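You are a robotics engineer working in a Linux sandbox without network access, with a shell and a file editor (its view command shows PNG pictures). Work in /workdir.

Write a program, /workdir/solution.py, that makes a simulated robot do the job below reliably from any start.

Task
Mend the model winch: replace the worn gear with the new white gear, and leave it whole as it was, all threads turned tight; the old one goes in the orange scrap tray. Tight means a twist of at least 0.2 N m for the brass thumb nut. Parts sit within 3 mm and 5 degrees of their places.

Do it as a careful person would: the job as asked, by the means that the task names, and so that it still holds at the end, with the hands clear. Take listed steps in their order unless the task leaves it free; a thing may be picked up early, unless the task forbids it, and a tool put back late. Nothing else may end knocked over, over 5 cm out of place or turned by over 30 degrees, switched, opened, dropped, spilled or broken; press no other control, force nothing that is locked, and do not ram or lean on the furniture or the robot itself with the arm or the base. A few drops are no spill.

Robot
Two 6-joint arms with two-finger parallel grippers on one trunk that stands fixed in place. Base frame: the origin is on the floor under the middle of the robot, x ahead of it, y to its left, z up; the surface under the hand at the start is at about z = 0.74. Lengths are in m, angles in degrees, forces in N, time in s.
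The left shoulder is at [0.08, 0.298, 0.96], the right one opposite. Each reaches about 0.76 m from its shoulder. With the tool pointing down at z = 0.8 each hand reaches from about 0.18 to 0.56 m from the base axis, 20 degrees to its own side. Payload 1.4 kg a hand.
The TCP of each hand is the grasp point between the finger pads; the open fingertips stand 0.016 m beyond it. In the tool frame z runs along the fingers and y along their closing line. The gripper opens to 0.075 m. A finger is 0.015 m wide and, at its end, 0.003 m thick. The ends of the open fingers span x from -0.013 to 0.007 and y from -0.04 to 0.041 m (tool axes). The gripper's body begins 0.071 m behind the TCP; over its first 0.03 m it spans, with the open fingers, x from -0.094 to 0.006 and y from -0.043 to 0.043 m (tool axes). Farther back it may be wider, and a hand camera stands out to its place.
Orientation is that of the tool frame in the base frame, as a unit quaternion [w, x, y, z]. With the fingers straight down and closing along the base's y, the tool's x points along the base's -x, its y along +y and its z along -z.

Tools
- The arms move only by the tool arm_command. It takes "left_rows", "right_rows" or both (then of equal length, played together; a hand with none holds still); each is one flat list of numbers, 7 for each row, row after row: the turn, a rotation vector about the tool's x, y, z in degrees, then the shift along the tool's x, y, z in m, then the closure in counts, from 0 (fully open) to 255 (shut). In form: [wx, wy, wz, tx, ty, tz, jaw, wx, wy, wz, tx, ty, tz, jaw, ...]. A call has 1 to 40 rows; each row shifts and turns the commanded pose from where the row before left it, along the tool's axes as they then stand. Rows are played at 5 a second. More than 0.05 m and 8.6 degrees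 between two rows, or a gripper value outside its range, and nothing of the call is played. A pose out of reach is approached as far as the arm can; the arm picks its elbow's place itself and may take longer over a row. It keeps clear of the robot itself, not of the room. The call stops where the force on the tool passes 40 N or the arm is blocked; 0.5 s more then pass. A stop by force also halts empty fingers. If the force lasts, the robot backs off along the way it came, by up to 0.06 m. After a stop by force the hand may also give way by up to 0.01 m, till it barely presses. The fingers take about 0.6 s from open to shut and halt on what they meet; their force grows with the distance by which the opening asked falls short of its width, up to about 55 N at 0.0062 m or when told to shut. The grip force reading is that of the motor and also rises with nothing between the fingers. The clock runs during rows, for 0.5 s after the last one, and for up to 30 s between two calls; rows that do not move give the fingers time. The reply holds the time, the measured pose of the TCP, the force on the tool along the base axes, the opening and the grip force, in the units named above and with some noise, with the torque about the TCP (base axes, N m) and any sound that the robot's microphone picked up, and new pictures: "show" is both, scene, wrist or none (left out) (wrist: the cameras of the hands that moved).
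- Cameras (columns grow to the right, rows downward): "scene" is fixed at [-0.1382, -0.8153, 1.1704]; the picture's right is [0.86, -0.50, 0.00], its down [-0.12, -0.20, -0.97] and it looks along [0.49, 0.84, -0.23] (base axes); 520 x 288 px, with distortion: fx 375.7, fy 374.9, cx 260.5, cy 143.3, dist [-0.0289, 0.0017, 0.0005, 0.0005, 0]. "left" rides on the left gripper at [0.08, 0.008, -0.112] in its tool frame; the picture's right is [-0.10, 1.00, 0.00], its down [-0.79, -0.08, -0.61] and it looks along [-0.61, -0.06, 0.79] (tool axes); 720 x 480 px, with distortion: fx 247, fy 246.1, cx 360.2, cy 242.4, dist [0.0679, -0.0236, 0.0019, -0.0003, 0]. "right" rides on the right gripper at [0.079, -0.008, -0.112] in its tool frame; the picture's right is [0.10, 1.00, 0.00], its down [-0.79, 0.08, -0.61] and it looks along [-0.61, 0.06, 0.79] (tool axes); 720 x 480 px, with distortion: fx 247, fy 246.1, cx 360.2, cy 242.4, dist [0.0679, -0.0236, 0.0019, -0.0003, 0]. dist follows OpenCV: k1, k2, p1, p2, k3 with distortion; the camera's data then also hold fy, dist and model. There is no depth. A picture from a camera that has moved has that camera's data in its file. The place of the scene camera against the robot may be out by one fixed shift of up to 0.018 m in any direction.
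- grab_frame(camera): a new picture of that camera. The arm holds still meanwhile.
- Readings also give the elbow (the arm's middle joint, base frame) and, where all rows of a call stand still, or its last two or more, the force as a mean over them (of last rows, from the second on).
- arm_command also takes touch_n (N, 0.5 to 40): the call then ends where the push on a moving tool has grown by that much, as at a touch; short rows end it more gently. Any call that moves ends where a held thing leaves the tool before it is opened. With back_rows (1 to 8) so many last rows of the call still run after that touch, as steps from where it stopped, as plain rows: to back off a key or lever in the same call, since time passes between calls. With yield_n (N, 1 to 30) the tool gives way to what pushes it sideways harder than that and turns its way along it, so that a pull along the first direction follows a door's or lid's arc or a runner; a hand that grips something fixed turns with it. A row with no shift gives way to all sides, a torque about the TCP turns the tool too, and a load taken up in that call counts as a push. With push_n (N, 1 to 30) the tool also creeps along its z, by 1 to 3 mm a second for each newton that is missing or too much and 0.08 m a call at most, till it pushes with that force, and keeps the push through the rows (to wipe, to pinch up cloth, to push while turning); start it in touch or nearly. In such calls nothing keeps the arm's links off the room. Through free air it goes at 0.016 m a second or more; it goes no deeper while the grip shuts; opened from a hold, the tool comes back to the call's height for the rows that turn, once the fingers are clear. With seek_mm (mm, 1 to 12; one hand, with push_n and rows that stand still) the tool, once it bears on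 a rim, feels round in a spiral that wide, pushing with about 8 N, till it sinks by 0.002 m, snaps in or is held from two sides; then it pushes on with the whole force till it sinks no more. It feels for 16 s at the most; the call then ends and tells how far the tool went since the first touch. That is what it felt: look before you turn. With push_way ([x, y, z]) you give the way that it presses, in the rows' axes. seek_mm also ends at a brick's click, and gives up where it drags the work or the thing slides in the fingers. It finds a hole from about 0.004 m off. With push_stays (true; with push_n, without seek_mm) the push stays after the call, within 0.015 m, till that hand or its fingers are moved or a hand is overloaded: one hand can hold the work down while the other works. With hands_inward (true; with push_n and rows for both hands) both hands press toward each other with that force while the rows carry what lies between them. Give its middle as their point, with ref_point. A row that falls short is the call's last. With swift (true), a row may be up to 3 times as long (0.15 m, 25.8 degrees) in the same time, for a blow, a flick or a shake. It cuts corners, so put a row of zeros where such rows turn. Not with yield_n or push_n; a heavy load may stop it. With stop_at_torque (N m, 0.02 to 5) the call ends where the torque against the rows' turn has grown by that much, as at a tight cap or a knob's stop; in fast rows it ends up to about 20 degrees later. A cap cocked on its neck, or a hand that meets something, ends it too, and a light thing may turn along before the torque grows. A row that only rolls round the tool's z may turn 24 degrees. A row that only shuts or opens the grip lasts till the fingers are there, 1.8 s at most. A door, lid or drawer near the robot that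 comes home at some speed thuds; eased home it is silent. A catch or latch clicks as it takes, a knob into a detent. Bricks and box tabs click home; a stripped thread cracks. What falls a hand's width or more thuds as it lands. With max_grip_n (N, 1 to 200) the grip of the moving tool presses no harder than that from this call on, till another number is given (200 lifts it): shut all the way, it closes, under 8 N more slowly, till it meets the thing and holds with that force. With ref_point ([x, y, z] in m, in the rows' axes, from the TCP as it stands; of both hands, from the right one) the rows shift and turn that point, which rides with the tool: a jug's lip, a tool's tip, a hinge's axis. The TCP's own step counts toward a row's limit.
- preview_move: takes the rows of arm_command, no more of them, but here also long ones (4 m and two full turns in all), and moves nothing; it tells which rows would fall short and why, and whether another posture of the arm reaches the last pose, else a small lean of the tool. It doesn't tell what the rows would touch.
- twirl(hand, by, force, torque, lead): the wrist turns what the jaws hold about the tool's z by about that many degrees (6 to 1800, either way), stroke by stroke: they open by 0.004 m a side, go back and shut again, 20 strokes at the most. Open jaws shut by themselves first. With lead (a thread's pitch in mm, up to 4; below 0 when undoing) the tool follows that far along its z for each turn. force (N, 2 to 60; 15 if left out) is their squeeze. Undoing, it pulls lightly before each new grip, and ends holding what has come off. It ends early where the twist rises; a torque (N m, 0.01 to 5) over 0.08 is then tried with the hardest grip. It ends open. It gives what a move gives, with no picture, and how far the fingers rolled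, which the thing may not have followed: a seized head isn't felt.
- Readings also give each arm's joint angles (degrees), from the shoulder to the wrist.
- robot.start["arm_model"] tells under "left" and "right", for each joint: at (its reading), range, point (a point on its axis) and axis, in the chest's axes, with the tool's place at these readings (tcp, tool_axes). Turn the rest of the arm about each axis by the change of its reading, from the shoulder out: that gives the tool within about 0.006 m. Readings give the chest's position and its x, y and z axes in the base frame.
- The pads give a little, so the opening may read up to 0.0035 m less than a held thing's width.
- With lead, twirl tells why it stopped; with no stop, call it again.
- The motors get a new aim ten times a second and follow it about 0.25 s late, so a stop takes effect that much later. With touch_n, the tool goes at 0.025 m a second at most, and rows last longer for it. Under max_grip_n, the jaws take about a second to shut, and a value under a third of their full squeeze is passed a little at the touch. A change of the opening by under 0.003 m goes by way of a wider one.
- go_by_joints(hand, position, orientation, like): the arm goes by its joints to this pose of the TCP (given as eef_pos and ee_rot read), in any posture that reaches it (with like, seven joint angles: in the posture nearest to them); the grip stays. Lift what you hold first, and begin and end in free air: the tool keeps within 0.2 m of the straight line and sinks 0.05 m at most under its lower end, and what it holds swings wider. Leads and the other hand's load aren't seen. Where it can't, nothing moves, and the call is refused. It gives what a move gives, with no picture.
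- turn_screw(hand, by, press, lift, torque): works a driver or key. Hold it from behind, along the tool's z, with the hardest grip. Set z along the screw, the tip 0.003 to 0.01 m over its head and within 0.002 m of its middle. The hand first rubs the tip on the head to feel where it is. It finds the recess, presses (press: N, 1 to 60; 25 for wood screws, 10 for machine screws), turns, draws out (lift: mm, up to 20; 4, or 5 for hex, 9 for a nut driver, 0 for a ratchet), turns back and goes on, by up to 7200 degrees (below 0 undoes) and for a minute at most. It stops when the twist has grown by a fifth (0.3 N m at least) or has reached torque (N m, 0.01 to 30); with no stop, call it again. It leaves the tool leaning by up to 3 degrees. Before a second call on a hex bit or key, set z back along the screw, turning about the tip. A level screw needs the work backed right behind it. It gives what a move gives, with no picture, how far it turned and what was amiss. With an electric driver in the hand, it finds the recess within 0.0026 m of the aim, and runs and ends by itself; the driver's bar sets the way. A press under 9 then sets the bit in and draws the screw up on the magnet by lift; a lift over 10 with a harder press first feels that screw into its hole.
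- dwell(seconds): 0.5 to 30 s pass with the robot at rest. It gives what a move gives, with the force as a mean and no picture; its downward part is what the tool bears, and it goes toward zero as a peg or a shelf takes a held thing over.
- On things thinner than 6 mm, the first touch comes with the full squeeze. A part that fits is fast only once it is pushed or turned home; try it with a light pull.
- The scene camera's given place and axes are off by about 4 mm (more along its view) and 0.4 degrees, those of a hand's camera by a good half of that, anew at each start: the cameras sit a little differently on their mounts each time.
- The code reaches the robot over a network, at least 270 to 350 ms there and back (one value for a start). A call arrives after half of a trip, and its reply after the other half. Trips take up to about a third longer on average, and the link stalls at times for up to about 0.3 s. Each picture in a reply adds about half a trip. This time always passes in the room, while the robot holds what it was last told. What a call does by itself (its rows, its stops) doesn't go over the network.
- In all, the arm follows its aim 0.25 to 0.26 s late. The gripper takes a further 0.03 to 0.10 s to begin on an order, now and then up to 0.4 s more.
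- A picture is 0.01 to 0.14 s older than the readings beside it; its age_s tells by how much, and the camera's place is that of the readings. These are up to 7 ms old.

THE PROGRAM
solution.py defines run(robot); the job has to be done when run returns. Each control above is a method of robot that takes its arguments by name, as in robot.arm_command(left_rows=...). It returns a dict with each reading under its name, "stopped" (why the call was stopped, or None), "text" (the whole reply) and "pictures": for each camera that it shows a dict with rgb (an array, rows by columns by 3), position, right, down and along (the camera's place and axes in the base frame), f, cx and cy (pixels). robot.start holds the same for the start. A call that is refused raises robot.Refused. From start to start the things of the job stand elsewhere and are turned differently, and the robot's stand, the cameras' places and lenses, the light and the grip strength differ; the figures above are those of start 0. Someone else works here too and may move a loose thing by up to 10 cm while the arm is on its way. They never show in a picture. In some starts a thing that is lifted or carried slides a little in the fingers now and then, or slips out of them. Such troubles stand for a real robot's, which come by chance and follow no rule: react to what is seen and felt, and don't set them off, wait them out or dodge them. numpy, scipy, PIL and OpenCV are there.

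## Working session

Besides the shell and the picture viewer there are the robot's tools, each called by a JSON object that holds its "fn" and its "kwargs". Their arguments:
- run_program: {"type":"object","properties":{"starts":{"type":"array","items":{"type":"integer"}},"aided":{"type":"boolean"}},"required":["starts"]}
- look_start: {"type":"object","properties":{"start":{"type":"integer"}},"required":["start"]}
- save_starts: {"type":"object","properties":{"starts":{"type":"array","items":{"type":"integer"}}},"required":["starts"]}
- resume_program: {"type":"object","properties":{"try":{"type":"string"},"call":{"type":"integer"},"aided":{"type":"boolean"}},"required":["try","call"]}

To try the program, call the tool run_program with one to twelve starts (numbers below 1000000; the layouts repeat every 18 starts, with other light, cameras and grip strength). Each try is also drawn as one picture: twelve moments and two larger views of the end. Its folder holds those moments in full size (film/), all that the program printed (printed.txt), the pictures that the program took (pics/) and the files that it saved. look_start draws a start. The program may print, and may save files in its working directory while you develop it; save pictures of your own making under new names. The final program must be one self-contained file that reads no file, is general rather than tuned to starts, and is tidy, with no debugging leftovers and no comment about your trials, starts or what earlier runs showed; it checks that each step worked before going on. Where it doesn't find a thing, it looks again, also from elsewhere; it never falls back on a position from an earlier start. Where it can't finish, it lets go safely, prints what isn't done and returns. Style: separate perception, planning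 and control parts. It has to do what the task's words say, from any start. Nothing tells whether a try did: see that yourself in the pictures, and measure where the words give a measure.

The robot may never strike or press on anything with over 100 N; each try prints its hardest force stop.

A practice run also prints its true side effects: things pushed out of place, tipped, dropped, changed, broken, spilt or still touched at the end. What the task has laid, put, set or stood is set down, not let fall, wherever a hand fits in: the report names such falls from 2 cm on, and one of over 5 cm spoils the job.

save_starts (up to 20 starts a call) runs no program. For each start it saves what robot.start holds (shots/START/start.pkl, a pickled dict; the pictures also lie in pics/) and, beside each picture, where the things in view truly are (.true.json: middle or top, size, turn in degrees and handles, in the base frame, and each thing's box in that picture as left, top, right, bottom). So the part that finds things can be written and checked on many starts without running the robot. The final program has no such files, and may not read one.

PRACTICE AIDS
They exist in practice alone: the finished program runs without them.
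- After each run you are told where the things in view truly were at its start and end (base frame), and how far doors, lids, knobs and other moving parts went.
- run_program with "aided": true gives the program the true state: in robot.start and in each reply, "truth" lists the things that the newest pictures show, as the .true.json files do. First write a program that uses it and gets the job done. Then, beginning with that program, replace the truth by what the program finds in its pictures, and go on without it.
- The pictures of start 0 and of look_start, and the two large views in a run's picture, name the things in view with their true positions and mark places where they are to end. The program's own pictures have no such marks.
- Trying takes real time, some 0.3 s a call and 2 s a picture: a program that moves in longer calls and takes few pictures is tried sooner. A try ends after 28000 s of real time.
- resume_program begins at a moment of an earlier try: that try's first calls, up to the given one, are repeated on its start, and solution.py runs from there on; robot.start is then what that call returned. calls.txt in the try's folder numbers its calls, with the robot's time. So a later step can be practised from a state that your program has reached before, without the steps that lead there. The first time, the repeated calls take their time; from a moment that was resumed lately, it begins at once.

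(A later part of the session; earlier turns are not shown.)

```bash
cd /workdir; cat src/a_head.py src/b_picture.py src/c_winch.py
```

```text
"""Replace the worn gear of the model winch with the new white gear.

All places are given in the board frame: its origin lies on the repair board in the
middle of the winch's cradle, y runs along the bearing bar toward the motor, z is up.
Every hand picture is matched to a model of the winch and its board, which tells
where the fingers truly are; the motor readings only bridge the way between pictures.
"""
from contextlib import suppress

import cv2
import numpy as np
from scipy.spatial.transform import Rotation

MM = 0.001
HANDS = ("left", "right")

# ======================================================================================
# Poses
# ======================================================================================

X, Y, Z = np.eye(3)
POINTING_DOWN = np.diag([-1.0, 1.0, -1.0])


def unit(v):
    return v / (np.linalg.norm(v, axis=-1, keepdims=True) + 1e-12)


def turn(axis, degrees):
    return Rotation.from_rotvec(np.radians(degrees) * np.asarray(axis, float)).as_matrix()


def turn_of(matrix):
    """The rotation vector of a rotation matrix, in degrees."""
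    return np.degrees(Rotation.from_matrix(matrix).as_rotvec())


def pose(position=(0, 0, 0), rotation=None):
    result = np.eye(4)
    result[:3, 3] = position
    if rotation is not None:
        result[:3, :3] = rotation
    return result


def inverse(p):
    return pose(-p[:3, :3].T @ p[:3, 3], p[:3, :3].T)


def apply(p, points):
    return np.asarray(points, float) @ p[:3, :3].T + p[:3, 3]


def shifted(p, shift):
    return pose(p[:3, 3] + shift, p[:3, :3])


def raised(p, height):
    return shifted(p, height * Z)


def upright(p):
    return pose(p[:3, 3], turn(Z, yaw_of(p)))


def turned_about(p, point, axis, degrees):
    rotation = turn(axis, degrees)
    return pose(point + rotation @ (p[:3, 3] - point), rotation @ p[:3, :3])


def yaw_of(p):
    return np.degrees(np.arctan2(p[1, 0] - p[0, 1], p[0, 0] + p[1, 1]))


def tilt_of(p):
    return np.degrees(np.arccos(np.clip(p[2, 2], -1, 1)))


def wrapped(degrees, period=360):
    return (degrees + period / 2) % period - period / 2


def read_pose(reply, hand):
    w, x, y, z = reply[hand + "_ee_rot"]
    return pose(reply[hand + "_eef_pos"], Rotation.from_quat([x, y, z, w]).as_matrix())


def offset_between(a, b):
    """Turn (degrees) and shift that take pose a to pose b."""
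    return np.r_[turn_of(b[:3, :3] @ a[:3, :3].T), b[:3, 3] - a[:3, 3]]


def offset_by(p, offset):
    return pose(p[:3, 3] + offset[3:], turn(offset[:3], 1) @ p[:3, :3])


def pose_distance(a, b):
    """Distance between poses (or stacks of them), where a degree counts as a millimetre."""
    cosine = ((a[..., :3, :3] * b[..., :3, :3]).sum((-1, -2)) - 1) / 2
    return np.linalg.norm(a[..., :3, 3] - b[..., :3, 3], axis=-1) + np.degrees(np.arccos(np.clip(cosine, -1, 1))) * MM


def steps_between(a, b, step, swing):
    """Poses on the straight way from a to b, without a, no more than step and swing apart."""
    offset = offset_between(a, b)
    count = int(max(1, np.ceil(np.linalg.norm(offset[3:]) / step), np.ceil(np.linalg.norm(offset[:3]) / swing)))
    return [offset_by(a, offset * k / count) for k in range(1, count + 1)]


def grid(*spans):
    return np.stack(np.meshgrid(*spans, indexing="ij"), -1).reshape(-1, len(spans))


# ======================================================================================
# Perception: pictures and edge fitting
# ======================================================================================

# Contrasts: weights on log(r, g, b) whose sum is higher on the inner side of an edge,
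# and the range of that sum that counts.
GREEN, NOT_GREEN = (-1, 1, 0, -0.2, 0.45), (1, -1, 0, -0.6, 0.1)
WOOD, PAPER = (1, 0, -1, -0.12, 0.42), (-1, 0, 1, -0.5, 0.1)
BLUE, BROWN, STEEL = (0, -1, 1, -0.4, 0.8), (0.2, -1, 0.2, -9, 9), (0, -1, 1, -0.4, 0.1)
DARK, DULL = (-1 / 3, -1 / 3, -1 / 3, -9, 9), (-1, 0, 0, -9, 9)
WHITE, NOT_WHITE = (0, 0, 1, -9, 9), (0, 0, -1, -9, 9)
RED, NOT_RED, LIT_RED = (1, -1, 0, 0.1, 0.9), (-1, 1, 0, -0.9, -0.1), (1, -0.6, 0, -9, 9)
BRASS, ORANGE = (0.3, 0.7, -1, 0.25, 0.9), (1, 0, -1, 0.4, 1.2)

# Hues as log(r / g) and log(g / b).
HUES = {"wood": (0.13, 0.28), "pale": (-0.03, -0.02), "green": (-0.46, 0.33), "blue": (-0.34, -0.74),
        "orange": (0.59, 0.66), "brass": (0.21, 0.8), "red": (0.85, 0.12)}


class Picture:
    """A picture of a hand camera, with its lens and the readings that came with it."""

    def __init__(self, reply, hand):
        shot = reply["pictures"][hand]
        self.rgb = np.asarray(shot["rgb"], np.float32)
        gripper_grey = np.median(self.rgb[-100:-10, 300:420].reshape(-1, 3), 0) + 1
        self.rgb = self.rgb * (gripper_grey.mean() / gripper_grey)
        self.logs = np.log(self.rgb + 12)
        self.size = np.array(self.rgb.shape[1::-1])
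        self.focal = np.array([shot["f"], shot.get("fy", shot["f"])], float)
        self.centre = np.array([shot["cx"], shot["cy"]], float)
        self.dist = np.array(shot.get("dist", np.zeros(5)), float)
        axes = Rotation.from_matrix(np.array([shot["right"], shot["down"], shot["along"]]).T)
        self.read_camera = pose(shot["position"], axes.as_matrix())
        self.read_tool = read_pose(reply, hand)
        self.gap = reply[hand + "_finger_gap"]
        self.covered = np.zeros(self.rgb.shape[:2], bool)
        self.camera, self.located = None, False

    def project(self, points):
        """Pixels of points that are given in the camera's frame."""
        depth = np.maximum(points[..., 2], 1e-3)
        x, y = points[..., 0] / depth, points[..., 1] / depth
        r2 = np.minimum(x * x + y * y, 3.2)
        k1, k2, p1, p2, k3 = self.dist
        gain = 1 + r2 * (k1 + r2 * (k2 + r2 * k3))
        bent = np.stack([x * gain + 2 * p1 * x * y + p2 * (r2 + 2 * x * x),
                         y * gain + p1 * (r2 + 2 * y * y) + 2 * p2 * x * y], -1)
        return np.clip(bent * self.focal + self.centre, -5000, 5000)

    def pixels(self, points):
        """Pixels of points that are given in the board frame."""
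        return self.project(apply(inverse(self.camera), points))

    def shows(self, pixels, border=4):
        """Which pixels lie in the picture and clear of the gripper."""
        inside = np.all((pixels >= border) & (pixels < self.size - border), -1)
        at = np.clip(np.round(pixels).astype(int), 0, self.size - 1)
        return inside & ~self.covered[at[..., 1], at[..., 0]]

    def colours(self, pixels):
        at = np.clip(pixels, 0, self.size - 1.001)
        low = at.astype(int)
        u, v = low[..., 0], low[..., 1]
        a, b = (at - low)[..., :1], (at - low)[..., 1:]
        return ((1 - b) * ((1 - a) * self.rgb[v, u] + a * self.rgb[v, u + 1])
                + b * ((1 - a) * self.rgb[v + 1, u] + a * self.rgb[v + 1, u + 1]))

    def rise(self, pixels, normals, edges):
        """How much the contrast of each edge is higher just inside these pixels than just outside."""
        levels, contrast = [], edges.contrast
        for side in (-1.2, 1.2):
            at = np.clip(np.round(pixels + side * normals).astype(int), 0, self.size - 1)
            level = (self.logs[at[..., 1], at[..., 0]] * contrast[:, :3]).sum(-1)
            levels.append(np.clip(level, contrast[:, 3], contrast[:, 4]))
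        return np.where(edges.either, np.abs(levels[0] - levels[1]), levels[0] - levels[1])

    def find_edges(self, pixels, normals, edges, reach):
        """Offset along each normal, and strength, of the best edge within reach pixels."""
        half, contrast = 4, edges.contrast
        steps = np.arange(-reach - 3, reach + 3.01, 0.5)
        colours = self.colours(pixels[:, None] + steps[:, None] * normals[:, None])
        profile = np.clip((np.log(colours + 12) * contrast[:, None, :3]).sum(-1), contrast[:, 3:4], contrast[:, 4:])
        middle = np.arange(half + 2, len(steps) - half - 2)
        response = sum(profile[:, middle - k] - profile[:, middle + k] for k in range(1, half + 1))
        response = np.where(edges.either[:, None], np.abs(response), response)
        best = np.argmax(response * (1 - 0.3 * (steps[middle] / reach) ** 2), 1)
        row, at = np.arange(len(pixels)), middle[best]
        inner = (colours[row, at - half] + colours[row, at - half - 1]) / 2
        outer = (colours[row, at + half] + colours[row, at + half + 1]) / 2
        window = colours[row[:, None], at[:, None] + np.arange(-half, half + 1)] - outer[:, None]
        span = inner - outer
        share = np.clip((window * span[:, None]).sum(-1) / ((span ** 2).sum(-1)[:, None] + 1e-6), 0, 1)
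        offset = steps[at - half] + 0.5 * (share.sum(1) - (share[:, 0] + share[:, -1]) / 2)
        return offset, response[row, best] / half


class Edges:
    """Sample points on the outlines of a model, each with its direction and contrast.

    An edge counts from its least contrast on, with either sign if so marked. A fine edge is sought only
    once the model is nearly in place. One with a rounding is the outline of a rod about its line.
    """

    FIELDS = ("point", "along", "outward", "contrast", "least", "rounding", "weight", "fine", "either")

    def __init__(self, **fields):
        self.__dict__.update(fields)

    @classmethod
    def make(cls, point, along, outward, contrast, least, rounding=0.0, weight=1.0, fine=False, either=False):
        n = len(point)
        return cls(point=point, along=np.broadcast_to(along, (n, 3)),
                   outward=np.broadcast_to(outward, (n, 3)), contrast=np.broadcast_to(contrast, (n, 5)),
                   least=np.full(n, least), rounding=np.full(n, rounding),
                   weight=np.full(n, weight), fine=np.full(n, fine), either=np.full(n, either))

    @classmethod
    def line(cls, start, end, outward, contrast, least, step, **more):
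        start, end = np.asarray(start, float), np.asarray(end, float)
        count = max(2, int(np.linalg.norm(end - start) / step) + 1)
        return cls.make(np.linspace(start, end, count), unit(end - start), outward, contrast, least, **more)

    @classmethod
    def ring(cls, centre, radius, contrast, least, count, **more):
        angle = np.linspace(0, 2 * np.pi, count, endpoint=False)
        outward = np.stack([np.cos(angle), np.sin(angle), 0 * angle], 1)
        return cls.make(centre + radius * outward, np.cross(Z, outward), outward, contrast, least, **more)

    @classmethod
    def teeth(cls, height, root, tip, count, contrast, least):
        """The outline of a toothed wheel's upper face: roots, flanks and tips."""
        parts = []
        for phase, radius, slant in ((-0.24, (root + tip) / 2, -73), (0, tip, 0), (0.24, (root + tip) / 2, 73), (0.5, root, 0)):
            angle = (np.arange(count) + phase) * 2 * np.pi / count
            radial = np.stack([np.cos(angle), np.sin(angle), 0 * angle], 1)
            outward = radial @ turn(Z, slant).T
            parts.append(cls.make(radius * radial + height * Z, np.cross(Z, outward), outward, contrast, least))
        return cls.join(parts)

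    @classmethod
    def join(cls, parts):
        return cls(**{f: np.concatenate([getattr(p, f) for p in parts]) for f in cls.FIELDS})

    def only(self, chosen):
        return Edges(**{f: getattr(self, f)[chosen] for f in self.FIELDS})

    def moved(self, by):
        moved = self.only(slice(None))
        moved.point = apply(by, self.point)
        moved.along, moved.outward = self.along @ by[:3, :3].T, self.outward @ by[:3, :3].T
        return moved

    def seen(self, picture, in_camera):
        """Outline points in the model, their pixels, and outward normals in the picture."""
        side = unit(np.cross(self.along, self.point - inverse(in_camera)[:3, 3]))
        side *= np.sign((side * self.outward).sum(1))[:, None]
        points = self.point + self.rounding[:, None] * side
        pixels = picture.project(apply(in_camera, points))
        tangent = unit(picture.project(apply(in_camera, points + 1e-4 * self.along)) - pixels)
        normals = np.stack([-tangent[:, 1], tangent[:, 0]], 1)
        beside = picture.project(apply(in_camera, points + 1e-4 * side)) - pixels
        return points, pixels, normals * np.sign((normals * beside).sum(1))[:, None]


class Solid:
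    """An upright prism with rounded corners that hides what lies behind it."""

    def __init__(self, centre, half, radius, bottom, top, frame=None):
        self.half, self.radius = np.broadcast_to(half, 2), radius
        self.bottom, self.top = bottom, top
        self.frame = (np.eye(4) if frame is None else frame) @ pose((*centre, 0))

    def moved(self, by):
        return Solid((0, 0), self.half, self.radius, self.bottom, self.top, by @ self.frame)

    def corners(self, margin=0.0):
        angle = np.arange(0.5, 12) * np.pi / 6
        ways = np.stack([np.cos(angle), np.sin(angle)], 1)
        rim = np.sign(ways) * self.half + ways * (self.radius + margin)
        return apply(self.frame, [(*xy, z) for xy in rim for z in (self.bottom, self.top)])

    def distance(self, points):
        points = apply(inverse(self.frame), points)
        aside = np.linalg.norm(np.maximum(np.abs(points[:, :2]) - self.half, 0), axis=1) - self.radius
        return np.maximum(aside, np.maximum(points[:, 2] - self.top, self.bottom - points[:, 2]))

    def hides(self, points, eye, margin=1.2 * MM):
        into = inverse(self.frame)
        points = apply(into, points)
        ray = apply(into, eye) - points
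        rise = np.maximum(ray[:, 2], 1e-6)
        enter = np.clip((self.bottom - margin - points[:, 2]) / rise, 0, 1)
        leave = np.clip((self.top + margin - points[:, 2]) / rise, 0, 1)
        shares = enter[:, None] + (leave - enter)[:, None] * np.linspace(0, 1, 11)
        beyond = np.abs(points[:, None, :2] + shares[..., None] * ray[:, None, :2]) - self.half
        crossed = (np.linalg.norm(np.maximum(beyond, 0), axis=-1) < self.radius + margin).any(1)
        return crossed & (leave > enter) & (points[:, 2] < self.top - 0.2 * MM)


def in_sight(points, eye, solids):
    clear = np.ones(len(points), bool)
    for solid in solids:
        clear &= ~solid.hides(points, eye)
    return clear


def upright_outline(eye, centre, half, bottom, top, contrast, least, step, inset, rounding=0.0, **more):
    """The four sides (+x, -x, +y, -y) of a box's silhouette as seen from the eye."""
    sides = []
    for outward, along, depth, length in ((X, Y, *half), (-X, Y, *half), (Y, X, *half[::-1]), (-Y, X, *half[::-1])):
        middle = np.array([*centre, 0.0])
        facing = (eye - middle) @ outward > depth
        middle += outward * (depth - rounding) + Z * (bottom + rounding if facing else top - rounding)
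        sides.append(Edges.line(middle - along * (length - inset), middle + along * (length - inset),
                                outward + Z * (-0.5 if facing else 0.5), contrast, least, step,
                                rounding=rounding, **more))
    return sides


class Fit:
    """A model's pose in the camera's frame, and how well the picture bears it out."""

    def __init__(self, in_camera, expected, matched):
        self.in_camera, self.expected, self.matched = in_camera, expected, matched
        self.share = matched / max(expected, 1)


def nudged(p, step):
    return p @ pose(step[3:], Rotation.from_rotvec(step[:3]).as_matrix())


def search_edges(picture, model, guesses, shifts):
    """Of all guesses (poses in the camera's frame) with all shifts, the one that suits the picture best."""
    best, best_score = guesses[0], -np.inf
    for guess in guesses:
        edges = model(inverse(guess)[:3, 3])
        points, _, normals = edges.seen(picture, guess)
        pixels = picture.project(apply(guess, points + shifts[:, None]))
        rise = np.clip(picture.rise(pixels, normals, edges) / edges.least, -1, 2.5)
        scores = (rise * edges.weight * picture.shows(pixels)).sum(1)
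        if scores.max() > best_score:
            best, best_score = guess @ pose(shifts[scores.argmax()]), scores.max()
    return best


def fit_edges(picture, model, guess, doubt, reaches):
    """Move a model from the guess until its edges lie on those of the picture.

    model(eye) gives the edges that can be seen from a place in the model's frame;
    doubt is how far the guess may be out: three turns in degrees, three shifts in m.
    """
    doubt = np.r_[np.radians(doubt[:3]), doubt[3:]]
    step, fit = np.zeros(6), Fit(guess, 0, 0)
    for reach in reaches:
        current = nudged(guess, step)
        edges = model(inverse(current)[:3, 3])
        edges = edges.only(~edges.fine | (reach <= 3))
        points, pixels, normals = edges.seen(picture, current)
        shown = picture.shows(pixels)
        edges, points, pixels, normals = edges.only(shown), points[shown], pixels[shown], normals[shown]
        if len(points) < 6:
            return Fit(current, 0, 0)
        offset, strength = picture.find_edges(pixels, normals, edges, reach)
        found = pixels + offset[:, None] * normals
        weight = edges.weight * (strength > edges.least) * picture.shows(found)

        def misses(at):
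            return ((picture.project(apply(nudged(guess, at), points)) - found) * normals).sum(1)

        slopes = np.stack([misses(step + 1e-6 * e) - misses(step) for e in np.eye(6)], 1) / 1e-6
        base, start = misses(step), step
        for scale in np.geomspace(reach / 2, max(0.4, reach / 6), 5):
            miss = base + slopes @ (step - start)
            trust = weight / (1 + (miss / scale) ** 2) / max(0.7, reach / 4) ** 2
            normal = slopes.T @ (slopes * trust[:, None]) + np.diag(1 / doubt ** 2)
            step = step - np.linalg.solve(normal, slopes.T @ (trust * miss) + step / doubt ** 2)
        matched = int(((np.abs(misses(step)) < 0.9) & (weight > 0)).sum())
        fit = Fit(nudged(guess, step), len(points), matched)
    return fit


# ======================================================================================
# Perception: the gripper in its own picture
# ======================================================================================

TIP = 16 * MM
FINGER_LINES = (((7, 2.55, 13), (7, 6.28, -8), (0, 1, 0), 2.3),
                ((7, 8.64, -16), (7, 20.78, -45), (0, 1, 0), 3.4),
                ((-10.42, 0, 10), (-25.9, 0, -12), (-1, -0.3, 0.5), 3.7),
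                ((2, 0.06, 16), (-4, 0.06, 16), (0, -1, 0.5), 1.9),
                ((5.94, 0.6, 16), (5.94, 1.6, 16), (0.5, 0, 1), 0.3))
FINGER_HULL = np.array([(7, 0, 16), (7, 3, 16), (-7, 0, 16), (7, 8, -12), (7, 25, -50),
                        (7, 25, -65), (-45, 0, -40)]) * MM


def finger_edges(gap):
    return Edges.join([Edges.line((np.array(a) * MM + Y * gap / 2) * (1, side, 1),
                                  (np.array(b) * MM + Y * gap / 2) * (1, side, 1),
                                  np.array(outward, float) * (1, side, 1), DARK, 0.3, step * MM)
                       for a, b, outward, step in FINGER_LINES for side in (-1, 1)])


def find_mount(picture):
    """The camera's true pose on the tool, from the outline of the open fingers."""
    tool_in_camera = inverse(picture.read_camera) @ picture.read_tool
    edges = finger_edges(picture.gap)
    span = np.arange(-9, 9.1) * MM
    guess = search_edges(picture, lambda eye: edges, [tool_in_camera], grid(span, span, span))
    fit = fit_edges(picture, lambda eye: edges, guess, [0.01] * 3 + [3 * MM] * 3, (3, 2, 2))
    return inverse(fit.in_camera), fit.share


def cover_gripper(picture, mount):
    """Mark the pixels that show the gripper itself."""
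    mask = np.zeros(picture.covered.shape, np.uint8)
    into = inverse(mount)
    for side in (-1, 1):
        corners = picture.project(apply(into, (FINGER_HULL + Y * picture.gap / 2) * (1, side, 1)))
        cv2.fillConvexPoly(mask, cv2.convexHull(np.round(corners).astype(np.int32)), 1)
    rack = picture.project(apply(into, np.array([(7, -45, -60), (7, 45, -60)]) * MM))
    mask[int(rack[:, 1].min()):] = 1
    picture.covered = cv2.dilate(mask, np.ones((7, 7), np.uint8)) > 0


# ======================================================================================
# Perception: the winch and its board
# ======================================================================================

BOARD_HEIGHT, TABLE = 0.753, -13 * MM
BOARD_CENTRE, BOARD_HALF = np.array([-40, 0]) * MM, np.array([140, 280]) * MM
HOUSING_HALF, HOUSING_TOP = np.array([35.1, 75]) * MM, 22.1 * MM
RAIL_X, RAIL_Y, RAIL_HALF, RAIL_TOP = -115.2 * MM, 45.2 * MM, np.array([22.4, 4.5]) * MM, 7 * MM
STUD_Y, STUD_TOP, AXLE_Y, AXLE_TOP = 62 * MM, 86 * MM, 16.5 * MM, 72 * MM
GEAR_SEAT, BAR_SEAT, NUT_SEAT = 24 * MM, 66 * MM, 74 * MM
THREAD_PITCH, THREAD_TURNS = 1 * MM, 6
THREAD_LENGTH = THREAD_TURNS * THREAD_PITCH

HOUSING_SOLID = Solid((0, 0), HOUSING_HALF - 2 * MM, 2 * MM, 0, HOUSING_TOP - 0.5 * MM)
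FRAME_SOLIDS = ([Solid((0, 45 * MM), 0, 9.5 * MM, HOUSING_TOP, 34 * MM)]
                + [Solid((0, s * STUD_Y), 0, 6.5 * MM, HOUSING_TOP, BAR_SEAT) for s in (-1, 1)]
                + [Solid((0, s * STUD_Y), 0, 3 * MM, BAR_SEAT, STUD_TOP) for s in (-1, 1)]
                + [Solid((0, s * AXLE_Y), 0, 3 * MM, HOUSING_TOP, AXLE_TOP) for s in (-1, 1)])
CRADLE_SOLIDS = [Solid((0, s * 63 * MM), (48 * MM, 25 * MM), 0, 0, 6 * MM) for s in (-1, 1)]
RAIL_SOLIDS = [Solid((RAIL_X, s * RAIL_Y), RAIL_HALF, 0, 0, RAIL_TOP) for s in (-1, 1)]


def off_board(points):
    """How far points lie beyond the board's edge; below zero on the board."""
    return (np.abs(points[..., :2] - BOARD_CENTRE) - BOARD_HALF).max(-1)


def housing_edges(eye):
    rim = upright_outline(eye, (0, 0), HOUSING_HALF, 0, HOUSING_TOP, GREEN, 0.25, 3 * MM, 6 * MM, 2 * MM)
    screws = [Edges.ring(np.array([a * 28.05, b * 68.25, 22.8]) * MM, 2.5 * MM, NOT_GREEN, 0.15, 10, fine=True)
              for a in (-1, 1) for b in (-1, 1)]
    motor = [Edges.line(np.array([*start, 23.2]) * MM, np.array([*end, 23.2]) * MM, outward, BLUE, 0.25, 2.5 * MM)
             for start, end, outward in (((-29.1, 37), (-29.1, 53), -X), ((-27, 35), (-8, 35), -Y),
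                                         ((-27, 55.1), (-8, 55.1), Y))]
    return Edges.join([side for side in rim if side.point[0, 2] > 10 * MM] + screws + motor)


def board_edges(eye):
    sides = upright_outline(eye, BOARD_CENTRE, BOARD_HALF, -12 * MM, 0, WOOD, 0.22, 10 * MM, 10 * MM)
    label = upright_outline(eye, (-170.6 * MM, 0), (6.5 * MM, 55.3 * MM), 0, 0, PAPER, 0.15, 6 * MM, 2 * MM, fine=True)
    sides[1].fine = np.abs(sides[1].point[:, 1]) < 70 * MM
    sides += [label[0], label[2], label[3]]
    for side in (-1, 1):
        sides += upright_outline(eye, (RAIL_X, side * RAIL_Y), RAIL_HALF, 0, 5.3 * MM, BROWN, 0.08,
                                 4 * MM, 2 * MM, weight=0.4, fine=True)
        sides += upright_outline(eye, (-41.9 * MM, side * 53.3 * MM), (6 * MM, 14.65 * MM), 0, 4.4 * MM, BROWN, 0.08,
                                 4 * MM, 3 * MM, weight=0.4, fine=True)[1:]
    edges = Edges.join(sides)
    return edges.only(in_sight(edges.point, eye, [HOUSING_SOLID]))


def locate_camera(picture, guess, housing, solids, reaches):
    """The camera's pose in the board frame, refined from a guess, and the fit that gave it."""
    about = pose(guess[:3, 3] + 0.13 * guess[:3, 2])

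    def model(eye):
        eye = apply(about, eye)
        edges = Edges.join([housing_edges(eye).moved(housing), board_edges(eye)])
        return edges.only(in_sight(edges.point, eye, solids)).moved(inverse(about))

    doubt = [0.15 * reaches[0]] * 3 + [0.6 * reaches[0] * MM] * 3
    fit = fit_edges(picture, model, inverse(guess) @ about, doubt, reaches)
    return about @ inverse(fit.in_camera), fit


def locate_housing(picture, housing, solids):
    """The housing's pose on the board: it has a little play in its cradle."""
    def model(eye):
        edges = housing_edges(eye)
        return edges.only(in_sight(edges.point, eye, solids))

    fit = fit_edges(picture, model, inverse(picture.camera) @ housing,
                    [1e-3, 1e-3, 0.5, 0.7 * MM, 0.7 * MM, 1e-3 * MM], (3, 2))
    found = upright(picture.camera @ fit.in_camera)
    return found if fit.matched > 40 and fit.share > 0.6 and pose_distance(found, np.eye(4)) < 5 * MM else housing


def plan_view(picture, camera, height, xs, ys):
    """The picture's colours on a level plane, and where that plane is seen."""
    points = np.stack([*np.meshgrid(xs, ys, indexing="ij"), np.full((len(xs), len(ys)), height)], -1)
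    pixels = picture.project(apply(inverse(camera), points))
    return picture.colours(pixels), picture.shows(pixels)


def board_guesses(picture, camera):
    """Likely poses of the board frame in the base frame: a green housing on a wooden board."""
    cell = 6 * MM
    xs, ys = np.arange(-0.25, 1.2, cell), np.arange(-0.95, 0.95, cell)
    colours, seen = plan_view(picture, camera, BOARD_HEIGHT, xs, ys)
    logs = np.log(colours + 12)
    wood = seen * np.where(logs[..., 0] - logs[..., 2] > 0.2, 1.0, -1.0)
    green = seen * (logs[..., 1] - np.maximum(logs[..., 0], logs[..., 2]) > 0.2)
    span = np.arange(-58, 59) * cell
    around = grid(span, span).reshape(len(span), len(span), 2)
    guesses = []
    for yaw in range(0, 360, 6):
        local = around @ turn(Z, yaw)[:2, :2]
        beyond = off_board(local)
        housing = (np.abs(local) < HOUSING_HALF + 10 * MM).all(-1)
        board = ((beyond < 0) & ~housing) * 1.0 - ((beyond > 0) & (beyond < 40 * MM))
        score = (cv2.matchTemplate(wood.astype(np.float32), board.astype(np.float32), cv2.TM_CCORR)
                 + 8 * cv2.matchTemplate(green.astype(np.float32), housing.astype(np.float32), cv2.TM_CCORR))
        i, j = np.unravel_index(score.argmax(), score.shape)
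        guesses.append((score[i, j], pose((xs[i + 58], ys[j + 58], BOARD_HEIGHT), turn(Z, yaw))))
    return [p for _, p in sorted(guesses, key=lambda g: -g[0])[:5]]
```

```bash
cd /workdir; cat src/c_xparts.py
```

```text
# ======================================================================================
# Perception: the loose parts
# ======================================================================================

BORE = 3 * MM


class Part:
    """A loose thing. Its frame has its origin in the middle of its foot; place is that frame, if known."""

    half, radius, height = np.zeros(2), 0.0, 0.0
    hue = None
    turns = (0,)      # turns to try when its edges are sought
    round = True
    width = 0.0       # between the pads
    leeway = 19 * MM  # by how much wider the fingers open round it
    tip_height = 0.0  # of the fingertips over its foot
    holds = (0.0,)    # where it may be gripped, along its y
    pin_top = 0.0     # height of the pins that it goes onto
    pins = (0.0,)     # where these enter it, along its y
    rest = 0.0        # how far over its home it comes to rest on them
    least_share = 0.5

    def __init__(self, name, home=None):
        self.name, self.home, self.place = name, home, home
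        self.mounted, self.seen, self.lost = home is not None, False, False

    @property
    def opening(self):
        return self.width + self.leeway

    def solids(self):
        return [Solid((0, 0), self.half, self.radius, 0, self.height)]

    def likeness(self, hues, light):
        return hues == list(HUES).index(self.hue)

    def outline(self):
        """Height, half size and corner radius of the face that stands out most from above."""
        return 0.7 * self.height, self.half, self.radius


class Nut(Part):
    radius, height, hue = 13 * MM, 14 * MM, "brass"
    width, tip_height, pin_top, rest = 26 * MM, 3.5 * MM, STUD_TOP, THREAD_LENGTH
    least_share = 0.45
    engaged = THREAD_TURNS  # turns of thread that hold it, as counted

    def edges(self, eye):
        top, under = (Edges.ring(Z * z, 12.5 * MM, BRASS, 0.12, 48) for z in (self.height, 4 * MM))
        near = (top.outward * (eye - top.point)).sum(1) > 0
        brim = Edges.ring(Z * self.height, 12.3 * MM, DULL, 0.1, 48, either=True)
        bore = Edges.ring(Z * self.height, 2.7 * MM, DULL, 0.1, 10)
        return Edges.join([top.only(~near), under.only(near), brim.only(near), bore])


class Gear(Part):
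    radius, height, hue = 22.5 * MM, 24 * MM, "pale"
    turns = np.arange(6) * 360 / 28 / 6
    width, tip_height, pin_top = 17.4 * MM, 13 * MM, AXLE_TOP
    contrast = WHITE

    def solids(self):
        return [Solid((0, 0), 0, self.radius, 0, 10 * MM), Solid((0, 0), 0, 10 * MM, 10 * MM, self.height)]

    def outline(self):
        return 8 * MM, self.half, self.radius

    def edges(self, eye):
        teeth = Edges.teeth(10 * MM, 19.5 * MM, 22.6 * MM, 28, self.contrast, 0.12)
        bore = Edges.ring(Z * self.height, BORE, DARK, 0.15, 10)
        return Edges.join([teeth.only(in_sight(teeth.point, eye, self.solids()[1:])), bore])


class WornGear(Gear):
    hue, contrast, least_share = "wood", (1, 0, 0, -9, 9), 0.35

    def likeness(self, hues, light):
        return super().likeness(hues, light) & (light < 0.62)


class Drum(Part):
    radius, height, hue = 25.5 * MM, 41 * MM, "red"
    turns = np.arange(6) * 360 / 32 / 6
    width, tip_height, pin_top = 47 * MM, 11 * MM, AXLE_TOP

    def solids(self):
        return [Solid((0, 0), 0, 12 * MM, 0, 12 * MM), Solid((0, 0), 0, self.radius, 12 * MM, 22 * MM),
                Solid((0, 0), 0, 12.7 * MM, 22 * MM, 38 * MM), Solid((0, 0), 0, 17 * MM, 38 * MM, self.height)]

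    def outline(self):
        return 24 * MM, self.half, self.radius

    def edges(self, eye):
        wheel, cord, flange = self.solids()[1:]
        toward = unit(eye * (1, 1, 0))
        teeth = Edges.teeth(21.5 * MM, 22.4 * MM, self.radius, 32, LIT_RED, 0.08)
        foot = Edges.ring(Z * cord.bottom, cord.radius, NOT_RED, 0.15, 40)
        flanks = [Edges.line(side * cord.radius + Z * cord.bottom, side * cord.radius + Z * cord.top, side, NOT_RED, 0.15, 2 * MM)
                  for side in (turn(Z, 82) @ toward, turn(Z, -82) @ toward)]
        lower = Edges.join([teeth.only(teeth.point @ toward < 8 * MM), foot.only(foot.outward @ toward > 0.2), *flanks])
        top, brim = (Edges.ring(Z * z, flange.radius, RED, 0.12, 48) for z in (flange.top, flange.bottom))
        behind_top, behind_brim = (eye + (ring.point - eye) * (eye[2] - wheel.top) / (eye[2] - ring.point[:, 2:])
                                   for ring in (top, brim))
        return Edges.join([lower.only(in_sight(lower.point, eye, [flange])),
                           top.only(np.hypot(*behind_top[:, :2].T) > self.radius + 1 * MM),
                           brim.only((brim.outward @ toward > 0) & cord.hides(behind_brim, eye, margin=-1 * MM)),
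                           Edges.ring(Z * self.height, BORE, DULL, 0.12, 14)])


class Bar(Part):
    half, height, hue = np.array([14, 74]) * MM, 8 * MM, "pale"
    turns, round = np.arange(-6, 6.1), False
    width, tip_height, holds = 28 * MM, 1.5 * MM, (0.0, -18 * MM, 18 * MM)
    pin_top, pins = STUD_TOP, (-STUD_Y, STUD_Y)

    def edges(self, eye):
        sides = upright_outline(eye, (0, 0), self.half, 0, self.height, STEEL, 0.1, 4 * MM, 2 * MM)
        holes = [Edges.ring(np.array([0, y, self.height]), BORE, NOT_WHITE, 0.15, 12, weight=1.5)
                 for y in (-STUD_Y, -AXLE_Y, AXLE_Y, STUD_Y)]
        return Edges.join([side for side in sides if side.point[0, 2] > 0] + holes)


class Tray(Part):
    half, radius, height, hue = np.array([48, 38]) * MM, 2 * MM, 20 * MM, "orange"
    turns, round = np.arange(-8, 8.1, 2), False
    floor, least_share = 4 * MM, 0.4

    def solids(self):
        return ([Solid((s * 47.5 * MM, 0), (2.5 * MM, 40 * MM), 0, 0, self.height) for s in (-1, 1)]
                + [Solid((0, s * 37.5 * MM), (50 * MM, 2.5 * MM), 0, 0, self.height) for s in (-1, 1)])

    def edges(self, eye):
        return Edges.join(upright_outline(eye, (0, 0), self.half + self.radius, 0, self.height,
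                                          ORANGE, 0.2, 5 * MM, 6 * MM))


CELL = 3 * MM
SHARP_SIGHT = 0.3
NEARBY = np.linspace(-7.5, 7.5, 21) * MM


def spot(picture, part, solids):
    """Rough places on or beside the board where the picture shows something like the part, best first."""
    height, half, radius = part.outline()
    xs, ys = (np.arange(c - h - 0.13, c + h + 0.13, CELL) for c, h in zip(BOARD_CENTRE, BOARD_HALF))
    points = grid(xs, ys, [height]).reshape(len(xs), len(ys), 3)
    pixels = picture.pixels(points)
    hidden = np.zeros(picture.covered.shape, np.uint8)
    for solid in solids:
        cv2.fillConvexPoly(hidden, cv2.convexHull(np.round(picture.pixels(solid.corners(1 * MM))).astype(np.int32)), 1)
    at = np.clip(np.round(pixels).astype(int), 0, picture.size - 1)
    seen = picture.shows(pixels) & (hidden[at[..., 1], at[..., 0]] == 0)
    seen &= unit(picture.camera[:3, 3] - points)[..., 2] > 0.4
    logs = np.log(picture.colours(pixels) + 12)
    hues = np.linalg.norm(-np.diff(logs)[..., None, :] - np.array(list(HUES.values())), axis=-1).argmin(-1)
    wood = seen & (hues == 0)
    if wood.sum() < 50:
        return []
    like = (part.likeness(hues, np.exp(logs.mean(-1) - np.median(logs.mean(-1)[wood]))) & seen).astype(np.float32)
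    span = CELL * np.arange(-(n := int((np.hypot(*half) + radius) / CELL) + 5), n + 1)
    around = grid(span, span).reshape(len(span), len(span), 2)
    scores, yaws = [], [0] if part.round else np.arange(0, 180, 6)
    for yaw in yaws:
        beyond = np.abs(around @ turn(Z, yaw)[:2, :2]) - half
        beyond = np.linalg.norm(np.maximum(beyond, 0), axis=-1) + np.minimum(beyond.max(-1), 0) - radius
        score = 0
        for sign, region in ((1, beyond < 0), (-1, (beyond > 3 * MM) & (beyond < 12 * MM))):
            kernel = (region / region.sum()).astype(np.float32)
            share, alike = (cv2.filter2D(m, -1, kernel, borderType=cv2.BORDER_CONSTANT) for m in (seen.astype(np.float32), like))
            score = score + sign * alike / np.maximum(share, 0.7 if sign > 0 else 0.3)
        scores.append(score)
    best, found = np.max(scores, 0), []
    while best.max() > 0.45 and len(found) < 3:
        i, j = np.unravel_index(best.argmax(), best.shape)
        found.append(pose((xs[i], ys[j], 0), turn(Z, yaws[np.argmax(np.array(scores)[:, i, j])])))
        best[np.hypot(points[..., 0] - xs[i], points[..., 1] - ys[j]) < radius + half.max() + 10 * MM] = 0
    return found


def match_part(picture, part, guesses, shifts, doubt, solids):
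    """The part's pose, from the best of the guesses and shifts (in its own axes), and how many edges bear it out."""
    solids = [solid.moved(inverse(guesses[0])) for solid in solids]
    starts = [inverse(picture.camera) @ guess for guess in guesses]

    def model(eye):
        edges = part.edges(eye)
        return edges.only(in_sight(edges.point, eye, solids))

    fit = fit_edges(picture, model, search_edges(picture, model, starts, shifts), doubt, (2, 2, 2))
    least = part.least_share + (0.2 if off_board(guesses[0][:3, 3]) > 0 else 0)  # other things lie beside the board
    return picture.camera @ fit.in_camera if fit.share > least and fit.matched >= 15 else None, fit.matched


def measure_standing(picture, part, guess, solids):
    """Match a part that stands upright near the guess, at the height of the guess."""
    guesses = [upright(guess) @ pose(rotation=turn(Z, yaw)) for yaw in part.turns]
    return match_part(picture, part, guesses, grid(NEARBY, NEARBY, [0]), [0.2, 0.2, 2, 2 * MM, 2 * MM, 0.15 * MM], solids)


def measure_on_pin(picture, part, guess, solids):
    """Match a part that may have moved from the guess only along its own axis."""
    guesses = [guess @ pose(rotation=turn(Z, yaw)) for yaw in (part.turns if part.round else [0])]
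    return match_part(picture, part, guesses, grid([0], [0], NEARBY), [0.2, 0.2, 2, 0.15 * MM, 0.15 * MM, 2 * MM], solids)


def measure_held(picture, part, guess, tool):
    """The pose of a part in the fingers: the guess, unless it has plainly slid or swung about the pads."""
    def sight_line(place):
        return apply(place, 0.7 * part.height * Z) - picture.camera[:3, 3]

    found, matched = measure_on_pin(picture, part, guess, [])
    found = guess if found is None else found
    shifts = grid(NEARBY[::2], [0], NEARBY[::2]) @ tool[:3, :3].T @ guess[:3, :3]
    for swings, doubt in (([0], 0.2), (np.arange(-18, 18.1, 3), 2)):
        guesses = [turned_about(guess, apply(tool, Z * 10 * MM), tool[:3, 1], swing) @ pose(rotation=turn(Z, yaw))
                   for swing in swings for yaw in (part.turns if part.round else [0])]
        other, more = match_part(picture, part, guesses, shifts, [doubt, doubt, 2] + [1.5 * MM] * 3, [])
        if other is not None and more > 1.2 * matched + 3:
            # One picture tells little about range, so most of the former range is kept.
            line, before = sight_line(other), np.linalg.norm(sight_line(found))
            found, matched = shifted(other, 0.7 * (before * unit(line) - line)), more
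    marks = grid([0], part.pins, [0, part.height])
    return guess if np.abs(apply(found, marks) - apply(guess, marks)).max() < 0.8 * MM else found


class Scene:
    """What is known about the things on the board."""

    def __init__(self):
        self.housing = np.eye(4)
        self.nuts = [Nut(f"{end} thumb nut", pose((0, side * STUD_Y, NUT_SEAT)))
                     for end, side in (("first", 1), ("second", -1))]
        self.bar = Bar("bearing bar", pose((0, 0, BAR_SEAT)))
        self.drum = Drum("drum", pose((0, -AXLE_Y, GEAR_SEAT)))
        self.worn = WornGear("worn gear", pose((0, AXLE_Y, GEAR_SEAT)))
        self.white, self.tray = Gear("white gear"), Tray("scrap tray")
        self.white.home = self.worn.home
        self.parts = [*self.nuts, self.bar, self.drum, self.worn, self.white, self.tray]

    def seat(self, part, height=None):
        """A part's place on its pins: where it comes to rest, or with its foot at that height."""
        return raised(self.housing @ part.home, part.rest if height is None else height - part.home[2, 3])

    def seated(self, part):
        return part.mounted and (part.place - self.seat(part))[2, 3] < 3 * MM

    def standing(self, without=None):
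        """The solids of the winch's frame and of all parts whose place is known."""
        return FRAME_SOLIDS + [solid.moved(part.place) for part in self.parts
                               if part.place is not None and not part.lost and part is not without
                               for solid in part.solids()]

    def obstacles(self, without=None):
        return [HOUSING_SOLID, *CRADLE_SOLIDS, *RAIL_SOLIDS, *self.standing(without)]

    def locate(self, picture, guesses, ladders=((5, 3, 2, 2), (14, 9, 5, 3, 2, 2), (28, 20, 14, 9, 5, 3, 2, 2))):
        """Set the picture's camera from what it shows of winch and board. Tells whether that worked."""
        solids = self.standing()
        for guess in guesses:
            for reaches in ladders:
                camera, fit = locate_camera(picture, guess, self.housing, solids, reaches)
                if fit.share > 0.6 and fit.matched > 40:
                    picture.camera, picture.located = camera, True
                    self.housing = locate_housing(picture, self.housing, solids)
                    for part in self.parts:
                        if part.mounted:
                            part.place = self.seat(part, part.place[2, 3])
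                    return True
        picture.camera = guesses[0]
        return False

    def discover(self, picture, camera_in_base):
        """As locate, but with no more to go by than the camera's rough pose in the base frame."""
        found = [locate_camera(picture, inverse(board) @ camera_in_base, self.housing, self.standing(),
                               (30, 24, 16, 10, 6, 3, 2, 2)) for board in board_guesses(picture, camera_in_base)]
        camera, fit = max(found, key=lambda f: f[1].matched)
        return fit.matched > 70 and self.locate(picture, [camera], [(3, 2, 2)])

    def in_tray(self, place):
        return (self.tray.place is not None
                and (np.abs((inverse(self.tray.place) @ place)[:2, 3]) < self.tray.half).all())

    def floor_at(self, part, place):
        """The height at which a loose part rests: in the tray, on the table, on the rails or on the board."""
        if part is not self.tray and self.in_tray(place):
            return self.tray.place[2, 3] + self.tray.floor
        if off_board(place[:3, 3]) > 0:
            return TABLE
        shape = part.solids()[0].moved(place)
        spines = [grid(RAIL_X + np.linspace(-18, 18, 7) * MM, [side * RAIL_Y], [place[2, 3] + MM]) for side in (-1, 1)]
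        return RAIL_TOP * np.mean([part is self.bar and shape.distance(spine).min() <= 0 for spine in spines])

    def leads(self, picture, part):
        """Rough places where the picture may show a loose part."""
        leads = []
        for lead in spot(picture, part, [HOUSING_SOLID] + self.standing(without=part)):
            ray = (lead - picture.camera)[:3, 3] + part.outline()[0] * Z
            leads.append(shifted(lead, ray * self.floor_at(part, lead) / ray[2]))
        return leads

    def measure(self, picture, part, guess=None):
        """Set a part's place if the picture shows it, close by, near the guess or its last place. Tells whether so."""
        guess, found = part.place if guess is None else guess, None
        if guess is not None and np.linalg.norm((picture.camera - guess)[:3, 3]) < SHARP_SIGHT:
            solids = [HOUSING_SOLID] + self.standing(without=part)
            found, _ = (measure_on_pin if part.mounted else measure_standing)(picture, part, guess, solids)
        part.seen = found is not None
        if part.seen:
            part.place = (self.seat(part, max(found[2, 3], part.home[2, 3])) if part.mounted
                          else raised(upright(found), (guess - found)[2, 3]))
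            part.lost = False
        return part.seen

    def sight(self, picture, part, within=np.inf):
        """As measure, but also farther from its last place; a lost part may also have dropped onto its pins."""
        if part.lost and part.home is not None:
            part.place = raised(part.place, self.floor_at(part, part.place) - part.place[2, 3])
            part.mounted = True
            part.mounted = self.measure(picture, part, self.seat(part))
        return self.measure(picture, part) or any(
            self.measure(picture, part, lead) for lead in self.leads(picture, part)
            if part.place is None or np.linalg.norm((lead - part.place)[:3, 3]) < within)

    def review(self, picture, part, place):
        """Bring the other loose parts round a place up to date. Tells whether all that show lie where they were."""
        near = [(other, other.place) for other in self.parts if not (other is part or other.mounted or other.lost)
                and np.linalg.norm((other.place - place)[:3, 3]) < 0.2]
        for other, _ in near:
            self.sight(picture, other, within=0.13)
        return all(np.linalg.norm((other.place - before)[:3, 3]) < 8 * MM for other, before in near)
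```

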